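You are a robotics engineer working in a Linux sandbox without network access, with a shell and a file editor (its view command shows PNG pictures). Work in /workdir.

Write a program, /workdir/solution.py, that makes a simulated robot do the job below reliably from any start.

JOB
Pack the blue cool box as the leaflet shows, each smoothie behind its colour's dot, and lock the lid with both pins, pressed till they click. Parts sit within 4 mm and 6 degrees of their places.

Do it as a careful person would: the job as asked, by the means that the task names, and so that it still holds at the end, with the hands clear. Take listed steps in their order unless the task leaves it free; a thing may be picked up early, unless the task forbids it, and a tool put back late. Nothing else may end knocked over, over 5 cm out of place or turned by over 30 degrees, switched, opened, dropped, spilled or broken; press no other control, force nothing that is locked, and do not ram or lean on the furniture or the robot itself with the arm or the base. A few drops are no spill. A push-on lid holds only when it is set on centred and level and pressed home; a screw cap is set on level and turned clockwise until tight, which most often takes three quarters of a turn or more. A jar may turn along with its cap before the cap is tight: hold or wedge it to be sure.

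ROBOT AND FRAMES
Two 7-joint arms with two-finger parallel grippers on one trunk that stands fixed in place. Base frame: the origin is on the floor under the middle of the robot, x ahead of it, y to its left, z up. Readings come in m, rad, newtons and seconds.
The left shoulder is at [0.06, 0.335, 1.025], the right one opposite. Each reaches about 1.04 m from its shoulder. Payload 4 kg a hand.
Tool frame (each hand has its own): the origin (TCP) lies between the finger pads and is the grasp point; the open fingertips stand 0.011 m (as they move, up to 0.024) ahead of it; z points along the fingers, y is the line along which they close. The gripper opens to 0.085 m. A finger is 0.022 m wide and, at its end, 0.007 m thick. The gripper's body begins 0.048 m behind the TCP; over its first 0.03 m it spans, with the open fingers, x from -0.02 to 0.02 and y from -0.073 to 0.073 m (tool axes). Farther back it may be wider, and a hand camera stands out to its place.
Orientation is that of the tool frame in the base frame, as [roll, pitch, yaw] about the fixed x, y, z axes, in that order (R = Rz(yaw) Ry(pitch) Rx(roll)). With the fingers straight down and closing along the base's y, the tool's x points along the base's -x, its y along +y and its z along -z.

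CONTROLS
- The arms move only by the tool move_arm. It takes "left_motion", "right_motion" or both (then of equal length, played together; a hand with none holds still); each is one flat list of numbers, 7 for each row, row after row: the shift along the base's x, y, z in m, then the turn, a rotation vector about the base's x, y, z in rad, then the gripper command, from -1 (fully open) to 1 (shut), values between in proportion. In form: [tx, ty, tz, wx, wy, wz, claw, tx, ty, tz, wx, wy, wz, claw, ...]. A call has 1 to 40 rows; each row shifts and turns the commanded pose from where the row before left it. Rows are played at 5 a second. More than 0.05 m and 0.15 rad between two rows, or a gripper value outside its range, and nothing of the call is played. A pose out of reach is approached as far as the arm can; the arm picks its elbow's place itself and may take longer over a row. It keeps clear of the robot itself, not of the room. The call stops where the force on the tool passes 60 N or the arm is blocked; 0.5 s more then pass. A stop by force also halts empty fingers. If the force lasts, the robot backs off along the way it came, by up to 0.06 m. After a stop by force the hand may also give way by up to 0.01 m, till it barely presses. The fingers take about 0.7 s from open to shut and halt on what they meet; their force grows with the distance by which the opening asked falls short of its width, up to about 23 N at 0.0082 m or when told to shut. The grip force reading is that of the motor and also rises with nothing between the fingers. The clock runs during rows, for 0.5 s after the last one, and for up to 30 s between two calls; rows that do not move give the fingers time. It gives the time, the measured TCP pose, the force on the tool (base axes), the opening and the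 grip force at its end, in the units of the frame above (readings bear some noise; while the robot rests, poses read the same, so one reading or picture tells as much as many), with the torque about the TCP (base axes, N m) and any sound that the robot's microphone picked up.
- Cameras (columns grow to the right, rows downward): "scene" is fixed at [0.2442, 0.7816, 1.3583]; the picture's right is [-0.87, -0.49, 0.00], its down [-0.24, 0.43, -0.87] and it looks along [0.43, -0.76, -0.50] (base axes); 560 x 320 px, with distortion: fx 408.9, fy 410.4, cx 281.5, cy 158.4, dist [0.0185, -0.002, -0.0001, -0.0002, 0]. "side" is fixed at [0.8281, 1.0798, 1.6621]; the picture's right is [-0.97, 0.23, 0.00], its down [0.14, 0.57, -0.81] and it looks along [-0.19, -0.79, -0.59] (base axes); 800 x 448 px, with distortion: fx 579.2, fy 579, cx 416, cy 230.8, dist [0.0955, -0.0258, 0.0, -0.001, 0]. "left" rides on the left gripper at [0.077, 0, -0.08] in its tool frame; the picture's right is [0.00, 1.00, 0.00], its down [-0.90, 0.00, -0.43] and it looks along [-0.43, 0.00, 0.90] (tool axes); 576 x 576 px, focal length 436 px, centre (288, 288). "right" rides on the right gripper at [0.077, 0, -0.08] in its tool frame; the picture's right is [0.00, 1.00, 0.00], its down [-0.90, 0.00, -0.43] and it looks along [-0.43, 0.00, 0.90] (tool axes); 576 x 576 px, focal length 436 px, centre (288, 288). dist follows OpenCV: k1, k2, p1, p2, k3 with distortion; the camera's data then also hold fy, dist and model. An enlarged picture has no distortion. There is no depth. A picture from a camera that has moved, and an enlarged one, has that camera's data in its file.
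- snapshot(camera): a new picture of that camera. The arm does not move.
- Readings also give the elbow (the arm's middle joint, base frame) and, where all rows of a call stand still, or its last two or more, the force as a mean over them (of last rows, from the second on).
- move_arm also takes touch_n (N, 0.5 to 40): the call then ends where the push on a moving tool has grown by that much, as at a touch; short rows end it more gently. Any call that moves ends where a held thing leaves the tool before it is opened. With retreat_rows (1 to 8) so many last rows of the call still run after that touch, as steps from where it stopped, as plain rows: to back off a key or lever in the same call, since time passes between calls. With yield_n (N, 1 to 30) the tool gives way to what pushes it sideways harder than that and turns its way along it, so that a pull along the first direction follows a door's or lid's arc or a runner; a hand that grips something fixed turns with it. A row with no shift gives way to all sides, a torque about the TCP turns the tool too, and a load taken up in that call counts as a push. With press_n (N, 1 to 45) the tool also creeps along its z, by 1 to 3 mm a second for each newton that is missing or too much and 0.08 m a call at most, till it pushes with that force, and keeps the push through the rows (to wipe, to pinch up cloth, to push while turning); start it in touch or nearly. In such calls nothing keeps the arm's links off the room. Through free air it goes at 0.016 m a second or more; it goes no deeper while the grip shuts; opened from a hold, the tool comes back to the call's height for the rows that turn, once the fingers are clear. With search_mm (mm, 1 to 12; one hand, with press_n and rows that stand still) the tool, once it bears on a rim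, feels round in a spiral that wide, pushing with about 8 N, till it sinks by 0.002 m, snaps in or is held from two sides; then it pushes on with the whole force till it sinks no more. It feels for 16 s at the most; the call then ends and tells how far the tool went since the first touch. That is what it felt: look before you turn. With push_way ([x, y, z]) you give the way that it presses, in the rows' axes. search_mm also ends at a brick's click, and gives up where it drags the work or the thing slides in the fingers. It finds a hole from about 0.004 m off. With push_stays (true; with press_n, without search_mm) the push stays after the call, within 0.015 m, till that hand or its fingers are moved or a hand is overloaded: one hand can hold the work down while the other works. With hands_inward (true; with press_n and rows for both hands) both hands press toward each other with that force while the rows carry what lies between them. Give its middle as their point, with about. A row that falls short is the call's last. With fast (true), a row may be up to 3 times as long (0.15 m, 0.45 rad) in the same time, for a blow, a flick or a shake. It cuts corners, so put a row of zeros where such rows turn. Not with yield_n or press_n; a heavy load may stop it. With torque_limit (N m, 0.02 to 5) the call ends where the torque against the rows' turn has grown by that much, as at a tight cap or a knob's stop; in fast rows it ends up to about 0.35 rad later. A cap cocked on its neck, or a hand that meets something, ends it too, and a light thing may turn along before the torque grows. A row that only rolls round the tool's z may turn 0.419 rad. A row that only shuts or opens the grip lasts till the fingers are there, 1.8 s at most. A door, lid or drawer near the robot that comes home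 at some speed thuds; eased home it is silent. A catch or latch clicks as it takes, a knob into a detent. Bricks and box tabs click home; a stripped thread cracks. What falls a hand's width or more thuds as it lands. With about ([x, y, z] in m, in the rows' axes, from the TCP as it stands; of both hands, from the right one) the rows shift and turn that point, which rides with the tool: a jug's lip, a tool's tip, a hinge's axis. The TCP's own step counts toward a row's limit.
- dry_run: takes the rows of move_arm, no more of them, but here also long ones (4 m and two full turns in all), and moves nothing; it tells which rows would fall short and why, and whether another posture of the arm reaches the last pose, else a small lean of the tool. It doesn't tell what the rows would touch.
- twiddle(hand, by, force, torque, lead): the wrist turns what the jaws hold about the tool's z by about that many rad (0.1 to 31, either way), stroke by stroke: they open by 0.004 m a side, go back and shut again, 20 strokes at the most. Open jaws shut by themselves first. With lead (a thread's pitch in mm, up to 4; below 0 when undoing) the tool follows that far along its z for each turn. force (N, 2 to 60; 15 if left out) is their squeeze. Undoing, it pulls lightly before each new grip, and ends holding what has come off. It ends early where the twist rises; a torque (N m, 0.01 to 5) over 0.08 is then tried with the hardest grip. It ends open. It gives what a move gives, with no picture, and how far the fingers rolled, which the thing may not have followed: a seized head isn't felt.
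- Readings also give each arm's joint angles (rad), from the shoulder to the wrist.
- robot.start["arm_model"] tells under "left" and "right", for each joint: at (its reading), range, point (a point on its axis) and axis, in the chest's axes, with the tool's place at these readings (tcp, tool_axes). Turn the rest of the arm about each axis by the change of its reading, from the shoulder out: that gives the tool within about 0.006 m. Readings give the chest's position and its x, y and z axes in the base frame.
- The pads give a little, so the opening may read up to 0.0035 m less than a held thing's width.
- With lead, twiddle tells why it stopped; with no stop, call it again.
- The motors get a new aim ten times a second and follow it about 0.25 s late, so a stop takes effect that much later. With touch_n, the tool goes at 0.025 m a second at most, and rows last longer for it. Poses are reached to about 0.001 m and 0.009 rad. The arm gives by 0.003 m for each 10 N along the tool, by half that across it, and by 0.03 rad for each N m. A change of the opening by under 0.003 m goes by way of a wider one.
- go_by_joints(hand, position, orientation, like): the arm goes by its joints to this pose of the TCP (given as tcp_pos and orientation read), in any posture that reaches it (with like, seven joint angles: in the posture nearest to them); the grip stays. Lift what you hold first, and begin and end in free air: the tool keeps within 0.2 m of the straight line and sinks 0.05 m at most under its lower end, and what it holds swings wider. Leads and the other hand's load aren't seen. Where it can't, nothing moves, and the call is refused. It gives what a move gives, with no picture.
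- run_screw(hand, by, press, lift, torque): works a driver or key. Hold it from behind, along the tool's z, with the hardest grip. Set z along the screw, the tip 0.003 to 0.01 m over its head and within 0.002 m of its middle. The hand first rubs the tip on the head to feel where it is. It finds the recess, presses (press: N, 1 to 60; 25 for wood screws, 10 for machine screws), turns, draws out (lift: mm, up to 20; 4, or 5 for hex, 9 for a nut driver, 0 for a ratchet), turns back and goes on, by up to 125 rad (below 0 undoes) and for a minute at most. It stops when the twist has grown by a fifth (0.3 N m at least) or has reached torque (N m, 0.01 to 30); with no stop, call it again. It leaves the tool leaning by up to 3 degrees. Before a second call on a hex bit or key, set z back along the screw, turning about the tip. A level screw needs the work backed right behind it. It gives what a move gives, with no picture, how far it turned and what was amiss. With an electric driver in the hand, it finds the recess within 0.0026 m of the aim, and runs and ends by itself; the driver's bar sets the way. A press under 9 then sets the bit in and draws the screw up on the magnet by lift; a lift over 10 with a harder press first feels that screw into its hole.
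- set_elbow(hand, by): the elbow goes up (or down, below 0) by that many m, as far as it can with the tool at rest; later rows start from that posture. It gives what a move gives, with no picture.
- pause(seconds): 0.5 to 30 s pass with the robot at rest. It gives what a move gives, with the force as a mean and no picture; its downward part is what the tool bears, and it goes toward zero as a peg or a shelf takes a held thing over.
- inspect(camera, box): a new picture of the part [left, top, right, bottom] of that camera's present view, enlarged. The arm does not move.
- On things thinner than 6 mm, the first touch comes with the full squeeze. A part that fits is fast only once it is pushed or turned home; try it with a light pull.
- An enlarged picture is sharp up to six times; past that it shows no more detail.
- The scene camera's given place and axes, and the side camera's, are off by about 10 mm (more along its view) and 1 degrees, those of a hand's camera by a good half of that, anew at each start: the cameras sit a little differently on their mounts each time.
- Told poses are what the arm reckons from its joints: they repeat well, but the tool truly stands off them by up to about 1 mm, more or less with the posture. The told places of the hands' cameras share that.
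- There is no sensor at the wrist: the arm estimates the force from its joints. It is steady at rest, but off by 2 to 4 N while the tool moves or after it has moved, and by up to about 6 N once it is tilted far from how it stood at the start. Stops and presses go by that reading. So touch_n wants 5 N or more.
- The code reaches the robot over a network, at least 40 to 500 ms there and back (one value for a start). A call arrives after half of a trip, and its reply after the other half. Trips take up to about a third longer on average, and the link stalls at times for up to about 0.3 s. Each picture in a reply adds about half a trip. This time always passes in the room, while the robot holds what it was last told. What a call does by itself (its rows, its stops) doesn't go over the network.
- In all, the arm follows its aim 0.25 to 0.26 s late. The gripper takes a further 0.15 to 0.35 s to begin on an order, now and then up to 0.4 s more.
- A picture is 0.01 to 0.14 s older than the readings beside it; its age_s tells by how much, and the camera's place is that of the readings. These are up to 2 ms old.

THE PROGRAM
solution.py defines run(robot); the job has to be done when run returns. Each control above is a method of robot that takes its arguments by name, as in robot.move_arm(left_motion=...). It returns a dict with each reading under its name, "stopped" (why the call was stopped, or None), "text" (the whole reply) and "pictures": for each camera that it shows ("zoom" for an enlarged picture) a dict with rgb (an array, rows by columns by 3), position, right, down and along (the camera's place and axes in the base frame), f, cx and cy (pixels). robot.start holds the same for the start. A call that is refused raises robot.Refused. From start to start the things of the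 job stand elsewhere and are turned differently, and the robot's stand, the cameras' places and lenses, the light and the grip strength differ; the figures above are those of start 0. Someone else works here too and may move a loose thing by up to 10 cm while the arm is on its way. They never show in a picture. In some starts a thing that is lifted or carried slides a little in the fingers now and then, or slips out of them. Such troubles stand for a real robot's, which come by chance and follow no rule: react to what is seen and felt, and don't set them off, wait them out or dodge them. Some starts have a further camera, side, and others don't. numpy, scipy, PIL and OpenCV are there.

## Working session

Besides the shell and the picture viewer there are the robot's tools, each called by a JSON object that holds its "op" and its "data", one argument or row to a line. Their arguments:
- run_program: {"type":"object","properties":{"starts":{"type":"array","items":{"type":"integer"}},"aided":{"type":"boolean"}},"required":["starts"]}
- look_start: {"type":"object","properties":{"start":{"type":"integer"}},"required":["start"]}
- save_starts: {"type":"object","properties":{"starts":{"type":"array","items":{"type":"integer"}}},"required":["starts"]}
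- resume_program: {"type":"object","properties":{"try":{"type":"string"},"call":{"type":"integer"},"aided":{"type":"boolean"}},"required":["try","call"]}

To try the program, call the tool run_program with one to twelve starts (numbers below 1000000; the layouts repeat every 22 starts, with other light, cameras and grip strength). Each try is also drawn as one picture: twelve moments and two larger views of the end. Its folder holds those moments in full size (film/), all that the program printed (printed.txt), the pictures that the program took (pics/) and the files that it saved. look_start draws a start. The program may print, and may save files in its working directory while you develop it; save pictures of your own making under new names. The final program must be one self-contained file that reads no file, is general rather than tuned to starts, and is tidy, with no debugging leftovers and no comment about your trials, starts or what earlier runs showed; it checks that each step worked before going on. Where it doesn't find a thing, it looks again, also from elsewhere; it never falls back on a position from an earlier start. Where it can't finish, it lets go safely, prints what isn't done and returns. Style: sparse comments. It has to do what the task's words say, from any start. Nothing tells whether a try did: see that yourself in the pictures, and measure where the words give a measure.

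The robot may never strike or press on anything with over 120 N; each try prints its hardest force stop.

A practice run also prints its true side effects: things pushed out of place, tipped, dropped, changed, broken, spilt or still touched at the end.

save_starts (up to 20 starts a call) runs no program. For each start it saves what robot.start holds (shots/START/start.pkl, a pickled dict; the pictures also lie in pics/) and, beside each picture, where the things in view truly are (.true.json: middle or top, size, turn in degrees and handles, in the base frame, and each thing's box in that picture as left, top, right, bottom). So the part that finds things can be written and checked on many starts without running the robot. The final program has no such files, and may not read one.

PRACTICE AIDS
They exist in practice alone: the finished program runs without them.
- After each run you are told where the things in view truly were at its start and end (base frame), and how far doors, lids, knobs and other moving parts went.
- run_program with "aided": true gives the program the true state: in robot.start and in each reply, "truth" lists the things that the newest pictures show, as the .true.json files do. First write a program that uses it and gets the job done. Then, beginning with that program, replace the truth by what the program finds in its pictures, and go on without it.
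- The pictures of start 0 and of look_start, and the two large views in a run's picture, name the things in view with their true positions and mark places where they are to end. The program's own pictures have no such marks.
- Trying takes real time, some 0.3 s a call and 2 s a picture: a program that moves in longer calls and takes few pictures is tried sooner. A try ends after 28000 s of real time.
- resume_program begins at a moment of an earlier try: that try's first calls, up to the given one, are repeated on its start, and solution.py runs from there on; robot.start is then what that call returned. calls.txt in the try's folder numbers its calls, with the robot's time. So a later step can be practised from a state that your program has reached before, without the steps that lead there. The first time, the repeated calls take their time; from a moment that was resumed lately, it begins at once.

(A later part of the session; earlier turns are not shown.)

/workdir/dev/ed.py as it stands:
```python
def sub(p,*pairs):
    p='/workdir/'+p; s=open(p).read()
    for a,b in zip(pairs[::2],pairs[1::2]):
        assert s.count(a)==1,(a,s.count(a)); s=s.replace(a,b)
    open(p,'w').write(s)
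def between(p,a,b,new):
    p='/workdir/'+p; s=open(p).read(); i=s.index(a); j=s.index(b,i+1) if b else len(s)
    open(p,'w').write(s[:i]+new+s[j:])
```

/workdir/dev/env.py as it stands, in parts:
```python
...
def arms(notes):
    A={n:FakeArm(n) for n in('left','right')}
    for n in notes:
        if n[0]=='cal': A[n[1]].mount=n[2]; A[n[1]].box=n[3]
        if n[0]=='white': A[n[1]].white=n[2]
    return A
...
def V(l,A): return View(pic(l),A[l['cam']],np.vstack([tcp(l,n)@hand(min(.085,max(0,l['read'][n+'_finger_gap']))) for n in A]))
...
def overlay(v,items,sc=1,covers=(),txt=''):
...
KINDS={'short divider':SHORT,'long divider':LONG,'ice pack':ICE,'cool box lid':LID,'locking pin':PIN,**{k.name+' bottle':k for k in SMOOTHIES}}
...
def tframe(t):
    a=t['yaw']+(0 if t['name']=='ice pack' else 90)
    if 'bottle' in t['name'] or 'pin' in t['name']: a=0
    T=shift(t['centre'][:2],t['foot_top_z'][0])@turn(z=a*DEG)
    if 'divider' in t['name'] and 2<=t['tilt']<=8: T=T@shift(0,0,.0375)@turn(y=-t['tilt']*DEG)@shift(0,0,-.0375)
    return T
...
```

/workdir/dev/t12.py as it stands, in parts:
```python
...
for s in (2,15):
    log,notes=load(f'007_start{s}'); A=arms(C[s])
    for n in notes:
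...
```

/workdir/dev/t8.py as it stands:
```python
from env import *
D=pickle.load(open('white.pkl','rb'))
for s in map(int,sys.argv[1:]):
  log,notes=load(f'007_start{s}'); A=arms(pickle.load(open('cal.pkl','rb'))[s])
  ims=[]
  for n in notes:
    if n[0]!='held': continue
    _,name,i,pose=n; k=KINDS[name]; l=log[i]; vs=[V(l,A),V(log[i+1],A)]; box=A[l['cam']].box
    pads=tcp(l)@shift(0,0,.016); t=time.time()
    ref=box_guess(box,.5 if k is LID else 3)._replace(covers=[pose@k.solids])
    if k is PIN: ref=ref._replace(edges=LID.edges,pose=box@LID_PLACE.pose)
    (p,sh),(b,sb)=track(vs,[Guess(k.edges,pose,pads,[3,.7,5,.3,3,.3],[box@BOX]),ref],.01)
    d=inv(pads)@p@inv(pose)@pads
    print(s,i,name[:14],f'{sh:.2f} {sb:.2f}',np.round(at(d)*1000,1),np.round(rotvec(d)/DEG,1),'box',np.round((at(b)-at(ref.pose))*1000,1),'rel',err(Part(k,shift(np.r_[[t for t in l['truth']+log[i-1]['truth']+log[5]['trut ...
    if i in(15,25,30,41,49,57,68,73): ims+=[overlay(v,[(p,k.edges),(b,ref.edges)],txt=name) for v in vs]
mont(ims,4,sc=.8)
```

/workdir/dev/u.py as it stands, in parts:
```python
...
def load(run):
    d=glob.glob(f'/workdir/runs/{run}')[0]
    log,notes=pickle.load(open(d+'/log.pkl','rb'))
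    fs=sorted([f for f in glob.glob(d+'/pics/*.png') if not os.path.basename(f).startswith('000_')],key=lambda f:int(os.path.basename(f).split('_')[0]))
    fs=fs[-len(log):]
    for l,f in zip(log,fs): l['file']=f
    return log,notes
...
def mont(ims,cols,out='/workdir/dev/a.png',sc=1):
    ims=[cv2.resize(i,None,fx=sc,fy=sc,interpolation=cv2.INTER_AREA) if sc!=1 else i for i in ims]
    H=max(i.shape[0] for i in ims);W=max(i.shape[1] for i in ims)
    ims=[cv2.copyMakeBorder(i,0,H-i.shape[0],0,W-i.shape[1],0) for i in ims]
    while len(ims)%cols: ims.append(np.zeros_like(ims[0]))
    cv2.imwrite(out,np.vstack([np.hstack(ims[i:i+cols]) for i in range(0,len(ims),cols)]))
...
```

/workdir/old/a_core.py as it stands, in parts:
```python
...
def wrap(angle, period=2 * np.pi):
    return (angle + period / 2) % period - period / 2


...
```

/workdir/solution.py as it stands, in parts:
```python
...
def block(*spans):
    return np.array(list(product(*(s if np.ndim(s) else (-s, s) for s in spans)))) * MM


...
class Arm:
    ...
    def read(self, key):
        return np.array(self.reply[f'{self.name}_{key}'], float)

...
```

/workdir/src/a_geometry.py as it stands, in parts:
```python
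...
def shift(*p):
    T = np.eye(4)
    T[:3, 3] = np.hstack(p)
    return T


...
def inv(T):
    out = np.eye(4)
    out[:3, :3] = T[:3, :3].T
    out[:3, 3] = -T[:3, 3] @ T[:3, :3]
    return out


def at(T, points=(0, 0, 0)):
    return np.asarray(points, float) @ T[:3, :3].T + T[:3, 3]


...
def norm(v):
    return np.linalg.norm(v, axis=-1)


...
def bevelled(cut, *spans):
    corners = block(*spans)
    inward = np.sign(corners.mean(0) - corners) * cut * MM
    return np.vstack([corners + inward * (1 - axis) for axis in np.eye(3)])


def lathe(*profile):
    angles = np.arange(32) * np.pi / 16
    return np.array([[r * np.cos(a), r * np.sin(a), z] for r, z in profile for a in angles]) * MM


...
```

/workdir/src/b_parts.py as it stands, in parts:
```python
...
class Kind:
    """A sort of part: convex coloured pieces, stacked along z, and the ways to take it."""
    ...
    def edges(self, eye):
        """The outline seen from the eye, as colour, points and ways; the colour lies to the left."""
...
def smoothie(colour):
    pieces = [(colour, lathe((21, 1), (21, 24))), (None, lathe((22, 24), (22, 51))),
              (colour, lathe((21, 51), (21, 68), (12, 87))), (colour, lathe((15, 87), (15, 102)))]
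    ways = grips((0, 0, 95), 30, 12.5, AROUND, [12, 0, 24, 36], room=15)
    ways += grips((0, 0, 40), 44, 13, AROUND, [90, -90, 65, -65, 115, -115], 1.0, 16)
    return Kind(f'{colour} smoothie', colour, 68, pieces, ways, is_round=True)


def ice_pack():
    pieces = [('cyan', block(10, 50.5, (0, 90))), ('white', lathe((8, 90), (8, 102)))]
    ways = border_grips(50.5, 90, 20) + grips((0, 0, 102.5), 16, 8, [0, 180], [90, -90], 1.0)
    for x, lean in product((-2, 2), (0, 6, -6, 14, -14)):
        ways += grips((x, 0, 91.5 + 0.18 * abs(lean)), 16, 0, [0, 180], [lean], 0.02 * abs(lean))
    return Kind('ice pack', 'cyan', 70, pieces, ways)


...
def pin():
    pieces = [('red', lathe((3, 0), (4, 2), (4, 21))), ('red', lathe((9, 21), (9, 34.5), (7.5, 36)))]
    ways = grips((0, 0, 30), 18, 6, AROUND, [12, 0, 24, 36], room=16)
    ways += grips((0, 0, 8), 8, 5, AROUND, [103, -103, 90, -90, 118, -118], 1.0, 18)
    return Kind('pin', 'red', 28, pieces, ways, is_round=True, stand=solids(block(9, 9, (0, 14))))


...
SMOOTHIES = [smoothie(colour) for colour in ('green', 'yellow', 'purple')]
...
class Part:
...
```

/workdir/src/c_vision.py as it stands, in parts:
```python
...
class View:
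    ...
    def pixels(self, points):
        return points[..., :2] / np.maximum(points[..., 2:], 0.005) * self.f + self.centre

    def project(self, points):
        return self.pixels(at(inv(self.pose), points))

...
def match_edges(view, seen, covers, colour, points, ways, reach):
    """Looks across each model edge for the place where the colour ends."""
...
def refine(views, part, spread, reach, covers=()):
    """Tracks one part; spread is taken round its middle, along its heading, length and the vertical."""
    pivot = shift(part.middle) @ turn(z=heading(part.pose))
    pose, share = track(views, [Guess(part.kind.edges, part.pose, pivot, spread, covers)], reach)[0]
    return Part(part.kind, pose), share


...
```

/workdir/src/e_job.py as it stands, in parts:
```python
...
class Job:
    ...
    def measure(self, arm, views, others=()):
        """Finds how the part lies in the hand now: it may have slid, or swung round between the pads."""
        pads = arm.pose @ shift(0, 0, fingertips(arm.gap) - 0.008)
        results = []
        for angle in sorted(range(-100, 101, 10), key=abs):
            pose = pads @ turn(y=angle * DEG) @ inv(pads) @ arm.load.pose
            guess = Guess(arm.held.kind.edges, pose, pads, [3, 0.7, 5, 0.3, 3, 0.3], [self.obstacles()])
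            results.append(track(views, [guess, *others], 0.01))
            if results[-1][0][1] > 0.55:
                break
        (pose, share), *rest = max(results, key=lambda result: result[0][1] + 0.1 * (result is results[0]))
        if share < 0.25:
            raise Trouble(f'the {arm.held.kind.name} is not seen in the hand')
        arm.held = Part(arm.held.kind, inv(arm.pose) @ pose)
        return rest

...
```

View /workdir/dev/a.png

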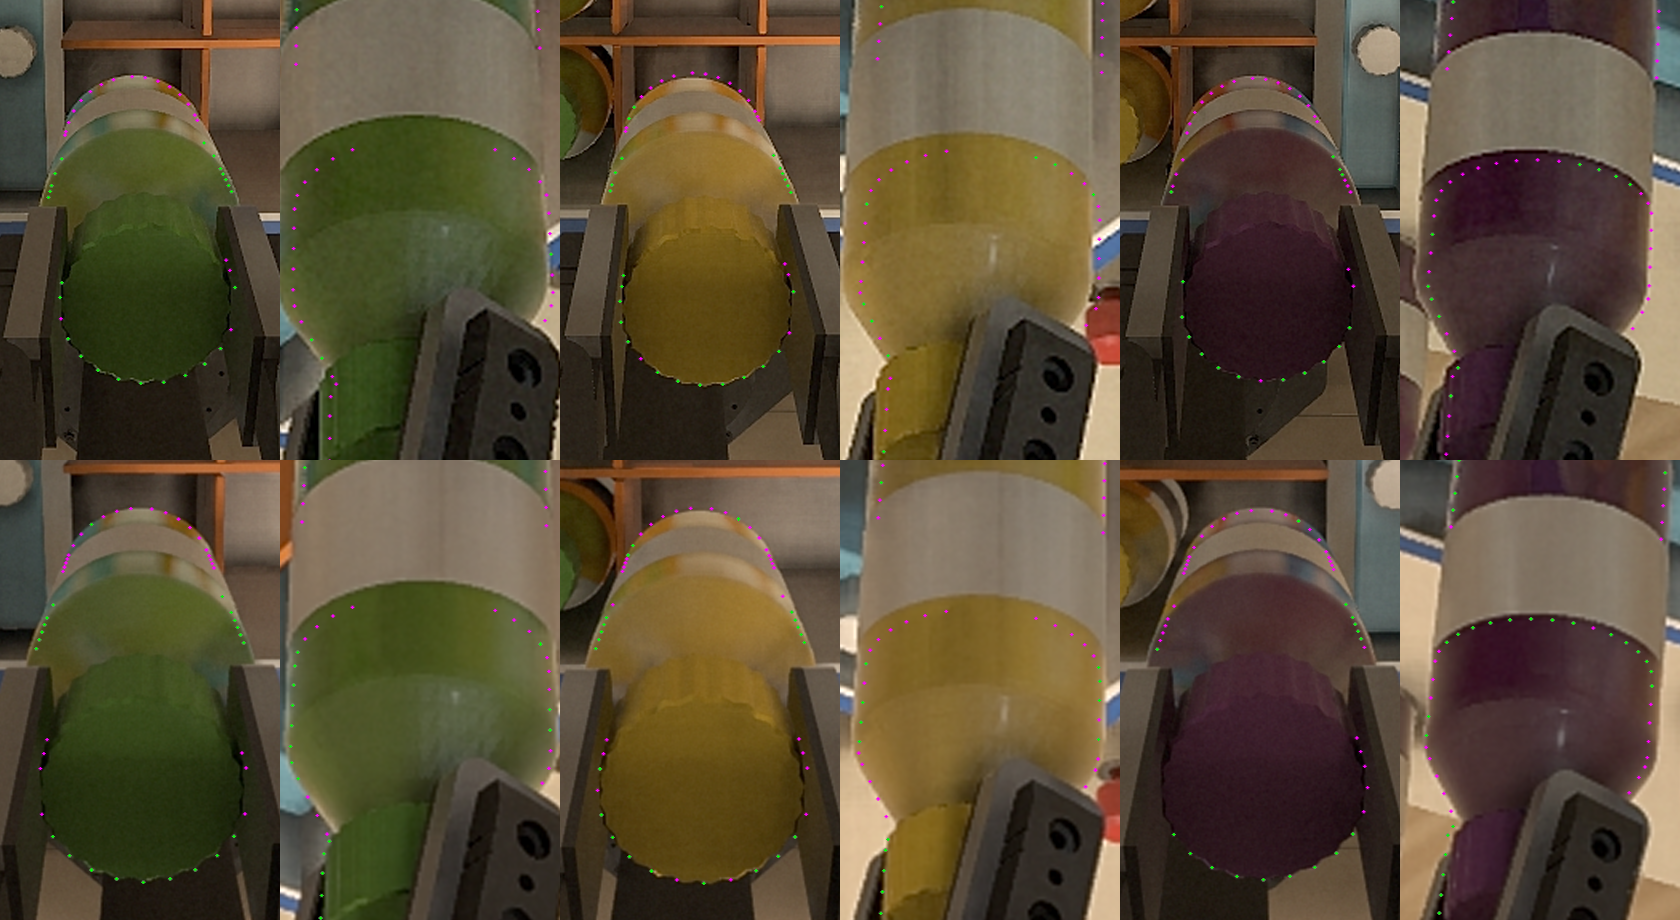

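```bash
cd /workdir/dev && python3 - <<'E'
from ed import *
between('src/b_parts.py',"                for j, (other, cover) in enumerate(hulls):","                yield colour, points[free]",'''                for j, (other, cover) in reversed(list(enumerate(hulls))):
                    covered = (beside @ np.cross(cover - eye, np.roll(cover, -1, 0) - cover).T < 0).all(1)
                    free[covered] = j > k and other != colour
''')
E
cat > t13.py <<'E'
from env import *
C=pickle.load(open('cal.pkl','rb'))
which=sys.argv[1]
if which=='bottle':
    P=dict(r0=21,z0=1,l0=20,l1=46,r1=21.5,z1=68,r2=12,z2=87,rc=15,zc=102)
    def make(p,c): return Kind('b',c,68,[(c,lathe((p['r0'],p['z0']),(p['r0'],p['l0']))),(None,lathe((22,p['l0']),(22,p['l1']))),(c,lathe((p['r1'],p['l1']),(p['r1'],p['z1']),(p['r2'],p['z2']))),(c,lathe((p['rc'],p['z2']),(p['rc'],p['zc'])))],[])
elif which=='ice':
    P=dict(x=10,y=50.5,z0=.1,z1=90,c=1,r=8,z2=102)
    def make(p,c): return Kind('i',c,70,[(c,bevelled(p['c'],p['x'],p['y'],(p['z0'],p['z1']))),('white',lathe((p['r'],p['z1']),(p['r'],p['z2'])))],[])
elif which=='pin':
    P=dict(r0=3,z0=.1,r1=4,z1=21,r2=9,z2=34.5,r3=7.5,z3=36)
    def make(p,c): return Kind('p',c,28,[(c,lathe((p['r0'],p['z0']),(p['r1'],2),(p['r1'],p['z1']))),(c,lathe((p['r2'],p['z1']),(p['r2'],p['z2']),(p['r3'],p['z3'])))],[])
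D=[]
for s in (1,2,4,10,15,16,21):
    log,notes=load(f'007_start{s}'); A=arms(C[s])
    for n in notes:
        if n[0]!='held' or which not in n[1]: continue
        _,name,i,pose=n
        c=[t for t in log[i]['truth'] if t['name']==name]
        if not c: continue
        t=min(c,key=lambda t:norm(t['centre']-at(pose)))
        if t['tilt']>1: continue
        D.append((KINDS[name].colour,[V(log[i],A),V(log[i+1],A)],shift(0,0,t['centre'][2]-t['size'][2]/2-t['foot_top_z'][0]+.0003)@tframe(t)))
D=D[::max(1,len(D)//14)]
def run(P):
    M=[]
    for c,vs,pose in D:
        p,sh=refine(vs,Part(make(P,c),pose),[1,1,.2,.3,.3,1],.006)
        for v in vs:
            q,s2=refine([v],p,[.7,.7,0,0,0,0],.003); M.append((c,v,q.pose,s2))
    return M
def score(P,M):
    tot=0;n=0;K={m[0]:make(P,m[0]) for m in M}
    for c,v,pose,_ in M:
        seen=inv(v.pose)@pose
        for e in K[c].edges(at(inv(seen))):
            pts,found,out,cnt=match_edges(v,seen,(),*e,.005)
            n+=cnt
            if len(pts): r=((v.pixels(at(seen,pts))-found)*out).sum(1); tot+=(1/(1+(r/1.5)**2)).sum()
    return tot/n
for it,st in enumerate((1,.6,.3)):
    M=run(P); best=score(P,M); print(np.mean([m[3] for m in M]),best)
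    for k in P:
        for d in(st,-st):
            ok=False
            while True:
                Q=dict(P); Q[k]=round(P[k]+d,2); sc=score(Q,M) if Q[k]>0 else 0
                if sc>best+.001: P,best,ok=Q,sc,True
                else: break
            if ok: break
    print(P,flush=True)
M=run(P); ims=[]
for c,v,p,_ in M[:6]:
    sc=1.5; k=make(P,c); im=overlay(v,[(p,k.edges)],sc=sc); u,w=(v.project(at(p,k.middle*.8))*sc).astype(int)
    ims.append(im[max(0,w-230):w+230,max(0,u-150):u+150])
mont(ims,6,out=f'/tmp/{which}.png')
E
for w in bottle ice pin; do python3 t13.py $w; done; python3 -c "
from u import *
mont([cv2.imread(f'/tmp/{w}.png') for w in('bottle','ice','pin')],1)"
```

```text
0.4302208191244898 0.37414789989881064
{'r0': 20, 'z0': 1, 'l0': 21, 'l1': 48, 'r1': 21.5, 'z1': 68, 'r2': 13, 'z2': 87, 'rc': 15, 'zc': 102}
0.5233452445872546 0.44396735600544807
{'r0': 20, 'z0': 0.4, 'l0': 20.4, 'l1': 48, 'r1': 21.5, 'z1': 67.4, 'r2': 13, 'z2': 87, 'rc': 15, 'zc': 102}
0.5426700821958133 0.4628243683979936
{'r0': 20, 'z0': 0.4, 'l0': 20.4, 'l1': 48, 'r1': 21.5, 'z1': 67.4, 'r2': 13, 'z2': 87, 'rc': 15, 'zc': 102}
0.9079105009834031 0.8144596884842714
{'x': 10, 'y': 50.5, 'z0': 0.1, 'z1': 90, 'c': 1, 'r': 8, 'z2': 101}
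0.9086715366772593 0.8162183272804429
{'x': 10, 'y': 50.5, 'z0': 0.1, 'z1': 90, 'c': 1, 'r': 8, 'z2': 100.4}
0.9129428542669255 0.817833828716405
{'x': 10, 'y': 50.5, 'z0': 0.1, 'z1': 90, 'c': 1, 'r': 8, 'z2': 100.4}
0.7278455651060319 0.5882907830023025
{'r0': 3, 'z0': 0.1, 'r1': 4, 'z1': 21, 'r2': 9, 'z2': 34.5, 'r3': 7.5, 'z3': 35}
0.7368675226336819 0.5900858011084029
{'r0': 3, 'z0': 0.1, 'r1': 4, 'z1': 21, 'r2': 9, 'z2': 33.9, 'r3': 7.5, 'z3': 35}
0.7542608521704515 0.5988501075868174
{'r0': 3, 'z0': 0.1, 'r1': 3.7, 'z1': 21.3, 'r2': 9, 'z2': 33.6, 'r3': 7.5, 'z3': 35.3}
```

View /workdir/dev/a.png

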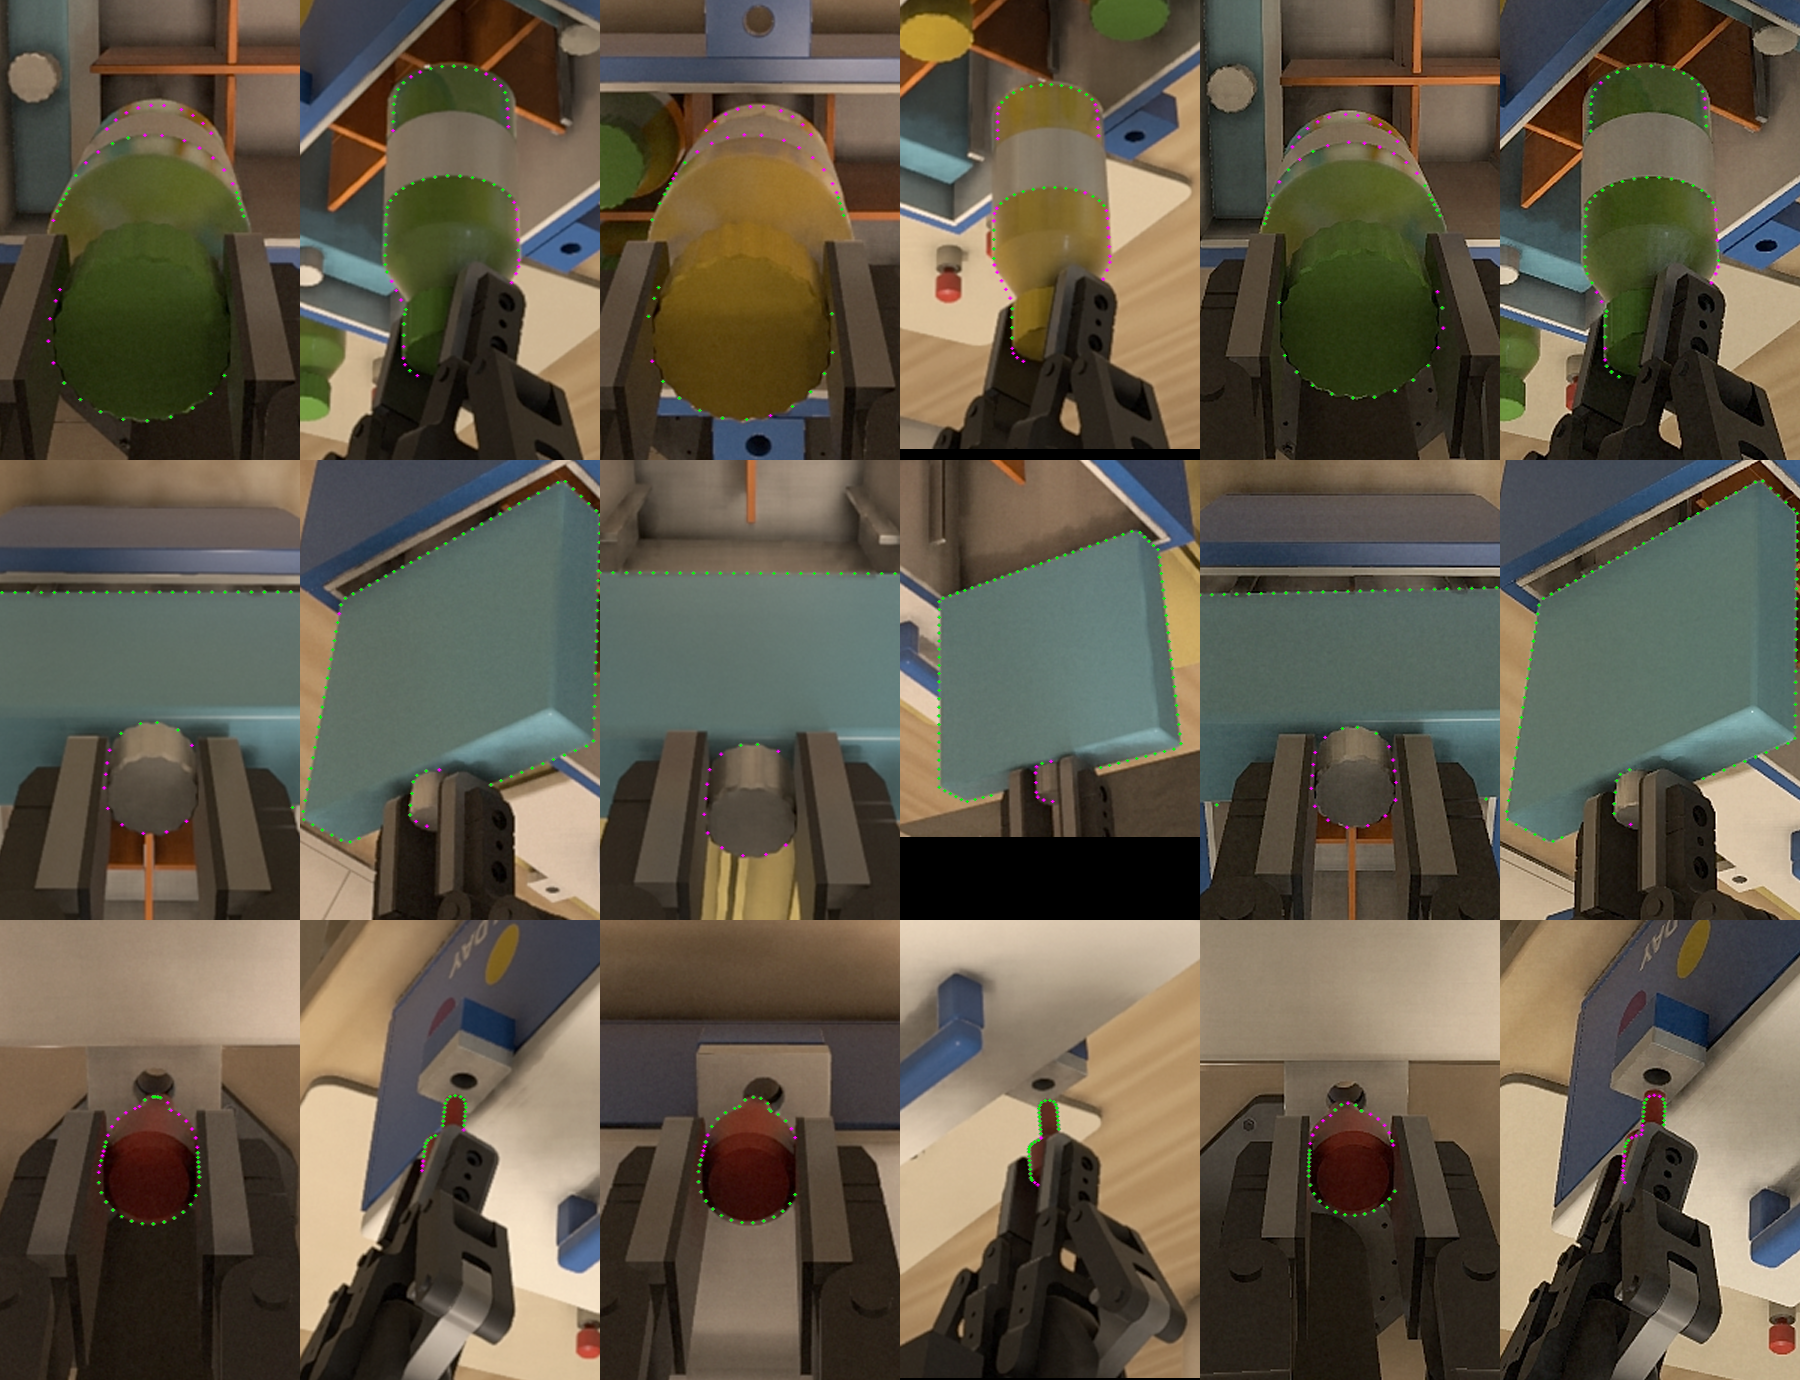

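```bash
cd /workdir/dev && python3 - <<'E'
from ed import *
sub('src/b_parts.py',"""(colour, lathe((21, 1), (21, 24))), (None, lathe((22, 24), (22, 51))),
              (colour, lathe((21, 51), (21, 68), (12, 87))),""","""(colour, lathe((20, 0), (20, 20.5))), (None, lathe((22, 20.5), (22, 48))),
              (colour, lathe((21.5, 48), (21.5, 67.5), (13, 87))),""",
"[('cyan', block(10, 50.5, (0, 90))), ('white', lathe((8, 90), (8, 102)))]","[('cyan', bevelled(1, 10, 50.5, (0, 90))), ('white', lathe((8, 90), (8, 101.5)))]",
"lathe((9, 21), (9, 34.5), (7.5, 36))","lathe((9, 21), (9, 34), (7.5, 35.5))")
sub('src/e_job.py',"if results[-1][0][1] > 0.55:","if results[-1][0][1] > (0.4 if arm.held.kind in SMOOTHIES else 0.55):")
E
cat > /workdir/dev/mk.sh <<'E'
#!/bin/bash
cd /workdir; cat src/*.py $@ dev/wrap.py > solution.py; python3 -c "import ast;ast.parse(open('solution.py').read())"
E
chmod +x mk.sh; ./mk.sh; python3 t8.py 2 15 21 | cut -c1-170
```

```text
2 15 short divider 0.91 0.91 [ 0.2 -1.2  0.8] [0.1 0.2 0.1] box [0.8 0.2 0.7] rel err [0.5 0.7 0.3] tilt 0.5/0 dyaw 0.0
2 20 short divider 0.90 0.92 [-0.8 -1.1  0.2] [0.2 0.1 0.2] box [0.1 0.3 0.6] rel err [0.7 0.4 0.2] tilt 0.2/0 dyaw -0.5
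2 25 long divider 0.70 0.99 [ 1.3 -0.4  0.9] [-0.1  0.1  0.2] box [ 0.5 -0.1  0.5] rel err [0.6 0.8 0.1] tilt 0.4/0 dyaw -0.0
2 30 ice pack 0.92 0.92 [-2.2  0.4  0.3] [ 0.3  0.2 -0.6] box [0.6 0.2 0.8] rel err [ 0.4  0.7 -0.4] tilt 0.2/0 dyaw -0.7
2 35 ice pack 0.91 0.98 [-1.7  0.5  1.9] [-0.2 -0.  -0.2] box [-0.1 -0.8  0.5] rel err [ 0.9  0.6 -0.8] tilt 0.4/0 dyaw -0.6
2 41 green smoothie 0.66 0.97 [ 0.8  0.1 -0.5] [-0.  -0.6 -0. ] box [ 0.  -0.1  0. ] rel err [ 0.3 -0.3  0.7] tilt 0.8/0
2 45 green smoothie 0.56 0.89 [ 0.8 -0.   0.3] [ 0.1 -0.7  0. ] box [-0.4  0.1 -0.2] rel err [ 0.6 -0.3  0.9] tilt 0.3/0
2 49 yellow smoothi 0.59 0.98 [-0.3  0.3 -0.9] [0.1 0.2 0. ] box [ 0.1 -0.2  0.2] rel err [ 1.  -0.  -0.2] tilt 0.2/0
2 53 yellow smoothi 0.51 0.88 [ 1.4 -0.1 -0.7] [ 0.1 -1.7  0. ] box [-0.5 -0.2  0.2] rel err [0.8 0.1 0.5] tilt 1.7/0
2 57 purple smoothi 0.45 0.98 [ 0.4  0.3 -0.9] [-0.1 -1.2 -0. ] box [-0.3  0.1  0.3] rel err [ 0.3 -0.   0.9] tilt 1.2/0
2 61 purple smoothi 0.38 0.88 [0.9 0.1 0.5] [ 0.1 -0.6  0. ] box [-0.2 -0.1  0.1] rel err [1.2 0.3 0.2] tilt 0.7/1
2 68 cool box lid 0.92 0.93 [-0.3  0.1 -0.1] [0.  0.2 0.4] box [ 0.1 -0.1  0.2] rel err [0.7 0.3 0.9] tilt 0.4/0 dyaw -0.1
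2 73 locking pin 0.64 0.87 [ 0.1  0.2 -0.4] [ 0.  -0.1  0. ] box [-0.2 -0.5  0.3] rel err [ 0.4 -0.2 -0. ] tilt 0.3/1
2 79 locking pin 0.82 0.83 [-1.6  0.5  1.7] [-0.1 -1.9 -0. ] box [-3.5  0.4 -0.2] rel err [ 2.8 -1.4 -2.5] tilt 1.6/1
15 19 short divider 0.83 0.91 [ 0.7  0.4 -0.6] [ 0.2  0.2 -0.2] box [-0.  -0.1 -0.5] rel err [-0.4 -0.5  0.1] tilt 0.4/0 dyaw -0.1
15 24 long divider 0.85 0.98 [ 0.2  0.8 -0.7] [-0.3  0.   0.3] box [ 0.2 -0.6 -0.5] rel err [ 0.4 -0.4  0.3] tilt 0.2/0 dyaw -0.7
15 29 ice pack 0.92 0.88 [-0.8 -0.6  0.2] [ 0.  -0.1 -0.4] box [ 0.  -0.4  0.1] rel err [ 0.1  0.4 -1.2] tilt 0.3/0 dyaw 0.0
15 35 ice pack 0.90 0.97 [-0.6 -0.9  0.4] [ 0.1  0.4 -0.2] box [-0.1 -0.2 -0.4] rel err [ 0.4  0.6 -0.4] tilt 0.2/0 dyaw 0.1
15 41 green smoothie 0.59 0.96 [ 0.5  0.1 -0.2] [-0.   0.1 -0. ] box [ 0.2 -0.1 -0.4] rel err [0.  0.6 0.2] tilt 0.7/1
15 45 green smoothie 0.56 0.88 [ 1.6  0.3 -0.9] [-0.1 -1.5 -0. ] box [ 0.1 -0.2 -0.1] rel err [0.2 0.5 0.7] tilt 1.6/1
15 49 yellow smoothi 0.47 0.98 [ 0.8  0.3 -1.6] [0.  0.7 0. ] box [ 0.1 -0.2 -0.1] rel err [0.5 0.3 0.1] tilt 0.7/0
15 53 yellow smoothi 0.51 0.88 [ 0.9  0.2 -1.8] [ 0.1 -1.2  0. ] box [ 0.  -0.1  0.1] rel err [0.2 0.  1. ] tilt 1.2/1
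15 57 purple smoothi 0.41 0.97 [ 1.1  0.  -1.8] [-0.  -0.6 -0. ] box [ 0.1 -0.   0.2] rel err [ 0.5 -0.2  1. ] tilt 0.6/0
15 61 purple smoothi 0.36 0.88 [ 0.6  0.6 -1.8] [-0. -0. -0.] box [-0.1  0.   0.1] rel err [ 0.9 -0.7  0.7] tilt 0.0/0
15 68 cool box lid 0.86 0.92 [ 0.5 -0.5 -1.1] [-0.   0.1 -0. ] box [-0.2 -0.1 -0.1] rel err [ 0.2 -0.4  0.6] tilt 0.1/0 dyaw -0.1
15 73 locking pin 0.70 0.89 [ 0.7  0.2 -0.8] [0.  0.9 0. ] box [ 1.  -1.2  0.1] rel err [-0.1  0.6 -0.3] tilt 0.9/1
15 79 locking pin 0.83 0.73 [-0.3  0.4  0.4] [-0.1 -2.5 -0. ] box [-0.9 -0.5 -0.2] rel err [ 0.7  0.7 -0.3] tilt 2.6/2
21 15 short divider 0.88 0.90 [ 0.3  0.6 -1.4] [ 0.2  0.2 -0. ] box [ 0.6 -0.3 -0.8] rel err [-0.3  0.2 -0.1] tilt 0.5/0 dyaw -0.2
21 20 short divider 0.86 0.90 [ 0.7  0.5 -0.9] [0.2 0.1 0.1] box [ 0.5 -0.3 -0.8] rel err [-0.5 -0.7 -0.2] tilt 0.2/0 dyaw -0.5
21 25 long divider 0.71 0.97 [-0.7  0.3 -0.5] [0.  0.3 0.1] box [ 0.7 -0.7 -1. ] rel err [-0.4 -0.2  0. ] tilt 0.1/0 dyaw -0.6
21 30 ice pack 0.92 0.89 [-0.   0.3 -1.5] [ 0.2  0.2 -0.4] box [ 0.5 -0.2 -0.3] rel err [-0.8 -0.7 -0.8] tilt 0.4/0 dyaw 0.1
21 35 ice pack 0.88 0.97 [ 0.4  0.1 -1.9] [ 0.3  0.3 -0.1] box [ 0.3 -0.7 -0.8] rel err [-0.2 -0.6 -0.6] tilt 0.3/0 dyaw 0.4
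21 41 green smoothie 0.65 0.96 [ 1.2  0.5 -1.4] [ 0.   0.3 -0. ] box [ 0.   0.1 -0.1] rel err [ 0.2 -0.7  0.4] tilt 0.3/0
21 45 green smoothie 0.49 0.89 [ 2.1  0.2 -0.6] [ 0.1 -0.1  0. ] box [ 0.   0.1 -0.2] rel err [ 0.9 -0.2  0.5] tilt 0.1/0
21 49 yellow smoothi 0.64 0.98 [ 0.5  0.5 -1.4] [0.  0.2 0. ] box [ 0.2 -0.1  0.2] rel err [ 0.4 -0.9  0.7] tilt 0.3/0
21 53 yellow smoothi 0.54 0.89 [ 2.3  0.4 -2.2] [-0.  -1.2 -0. ] box [ 0.1 -0.2  0.1] rel err [-0.  -1.1  0.4] tilt 1.4/0
21 57 purple smoothi 0.42 0.97 [ 1.7  0.5 -1. ] [-0.  -0.7 -0. ] box [ 0.1 -0.2  0.1] rel err [-0.4 -0.8  0.9] tilt 0.8/0
21 61 purple smoothi 0.39 0.88 [ 0.9  0.1 -1.3] [ 0.  -0.1  0. ] box [0.  0.1 0.1] rel err [ 0.1 -0.   0.7] tilt 0.2/0
21 68 cool box lid 0.90 0.93 [-0.2  0.2 -2. ] [0.2 0.1 0.3] box [ 0.2 -0.2 -0.1] rel err [-0.6  0.2 -0.5] tilt 0.2/0 dyaw 0.4
21 73 locking pin 0.68 0.94 [ 1.2  0.5 -1.9] [-0.  -0.7 -0. ] box [ 0.1 -0.8  0.2] rel err [-0.3  0.6  0.5] tilt 0.6/1
21 79 locking pin 0.69 0.85 [0.1 0.9 0.3] [-0.1 -2.9 -0. ] box [-3.7 -0.4 -0.1] rel err [ 1.9 -1.  -2.2] tilt 2.8/1
```

{"op": "run_program", "data": {
  "starts": [2,15],
  "aided": true
}}

```text
start 2: the program ran to its end; ended at 601 s after 452 calls; force stops 0; side effects: none; picture: runs/010_start2/film.png
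truly, at the start (base frame, m): blue cool box middle [0.808, -0.024, 0.801], turned -89.0 degrees; short divider middle [0.592, 0.34, 0.785], turned -95.0 degrees; short divider middle [0.582, 0.204, 0.785], turned -95.0 degrees; long divider middle [0.542, 0.275, 0.785], turned -95.0 degrees; ice pack middle [0.643, 0.336, 0.799], turned -5.0 degrees; ice pack middle [0.632, 0.2, 0.799], turned -5.0 degrees; green smoothie bottle middle [0.579, -0.252, 0.799], turned -84.0 degrees; green smoothie bottle middle [0.663, -0.243, 0.799], turned -84.0 degrees; yellow smoothie bottle middle [0.589, -0.337, 0.799], turned -84.0 degrees; yellow smoothie bottle middle [0.673, -0.327, 0.799], turned -84.0 degrees; purple smoothie bottle middle [0.598, -0.421, 0.799], turned -84.0 degrees; purple smoothie bottle middle [0.682, -0.412, 0.799], turned -84.0 degrees; cool box lid middle [0.769, 0.257, 0.772], turned -95.0 degrees; locking pin middle [0.766, -0.26, 0.766], turned -84.0 degrees; locking pin middle [0.774, -0.329, 0.766], turned -84.0 degrees; yellow packing board middle [0.688, 0.264, 0.751], turned -95.0 degrees
truly, at the end (base frame, m): blue cool box middle [0.589, -0.02, 0.801], turned -90.0 degrees; short divider middle [0.589, 0.005, 0.79], turned -180.0 degrees; short divider middle [0.589, -0.047, 0.79], turned -180.0 degrees; long divider middle [0.589, -0.021, 0.79], turned 91.0 degrees; ice pack middle [0.589, 0.074, 0.804], turned -90.0 degrees; ice pack middle [0.589, -0.114, 0.804], turned -90.0 degrees; green smoothie bottle middle [0.563, 0.033, 0.804], turned -83.0 degrees; green smoothie bottle middle [0.614, 0.033, 0.804], turned -54.0 degrees; yellow smoothie bottle middle [0.561, -0.02, 0.804], turned -83.0 degrees; yellow smoothie bottle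 middle [0.616, -0.02, 0.804], turned -84.0 degrees; purple smoothie bottle middle [0.563, -0.074, 0.804], turned -85.0 degrees; purple smoothie bottle middle [0.616, -0.073, 0.804], turned -82.0 degrees; cool box lid middle [0.588, -0.02, 0.881], turned 90.0 degrees; locking pin middle [0.514, -0.02, 0.867], turned -84.0 degrees; locking pin middle [0.662, -0.02, 0.867], turned -83.0 degrees
                                                                                                                                                                                                                                                                                                                                                                                                                                                                                                                                                                                                                                                                                                                                                                                                                                                                                                                                                                                                                                                                                                                                                                                                                                                                                                                                                                                                                                                                                                                                                                                                                                                                                                                                                                                                                                                                                                                                                                                                                                                                                    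                                                                                                                                                                                                                                                                                                                                                                                                                                                                                                            end

start 15: the program ran to its end; ended at 996 s after 677 calls; force stops 0; side effects: none; picture: runs/010_start15/film.png
truly, at the start (base frame, m): blue cool box middle [0.8, -0.039, 0.801], turned -90.0 degrees; short divider middle [0.576, 0.314, 0.785], turned -90.0 degrees; short divider middle [0.577, 0.178, 0.785], turned -90.0 degrees; long divider middle [0.531, 0.246, 0.785], turned -90.0 degrees; ice pack middle [0.627, 0.315, 0.799], turned 0.0 degrees; ice pack middle [0.628, 0.179, 0.799], turned 0.0 degrees; green smoothie bottle middle [0.583, -0.233, 0.799], turned -93.0 degrees; green smoothie bottle middle [0.668, -0.237, 0.799], turned -93.0 degrees; yellow smoothie bottle middle [0.579, -0.318, 0.799], turned -93.0 degrees; yellow smoothie bottle middle [0.664, -0.322, 0.799], turned -93.0 degrees; purple smoothie bottle middle [0.575, -0.403, 0.799], turned -93.0 degrees; purple smoothie bottle middle [0.659, -0.407, 0.799], turned -93.0 degrees; cool box lid middle [0.759, 0.248, 0.772], turned -90.0 degrees; locking pin middle [0.766, -0.27, 0.766], turned -93.0 degrees; locking pin middle [0.763, -0.34, 0.766], turned -93.0 degrees; yellow packing board middle [0.677, 0.247, 0.751], turned -90.0 degrees
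truly, at the end (base frame, m): blue cool box middle [0.578, -0.017, 0.801], turned -89.0 degrees; short divider middle [0.578, 0.009, 0.79], turned 1.0 degrees; short divider middle [0.578, -0.043, 0.79], turned 1.0 degrees; long divider middle [0.578, -0.017, 0.79], turned -89.0 degrees; ice pack middle [0.578, 0.076, 0.804], turned -89.0 degrees; ice pack middle [0.58, -0.111, 0.804], turned -89.0 degrees; green smoothie bottle middle [0.551, 0.036, 0.804], turned -93.0 degrees; green smoothie bottle middle [0.605, 0.038, 0.804], turned -63.0 degrees; yellow smoothie bottle middle [0.551, -0.017, 0.804], turned -93.0 degrees; yellow smoothie bottle middle [0.605, -0.016, 0.804], turned -97.0 degrees; purple smoothie bottle middle [0.552, -0.069, 0.804], turned -91.0 degrees; purple smoothie bottle middle [0.606, -0.069, 0.804], turned -100.0 degrees; cool box lid middle [0.577, -0.017, 0.881], turned -89.0 degrees; locking pin middle [0.504, -0.018, 0.867], turned -92.0 degrees; locking pin middle [0.651, -0.016, 0.867], turned -92.0 degrees
                                                                                                                                                                                                                                                                                                                                                                                                                                                                                                                                                                                                                                                                                                                                                                                                                                                                                                                                                                                                                                                                                                                                                                                                                                                                                                                                                                                        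                                                                                                                                                                                                                                                                                                                                                                                                                                                                                                                                                                                                                                                                                                                                                                                                                                                                                                                                                                                                                                                                                                                                                                                                        end
```

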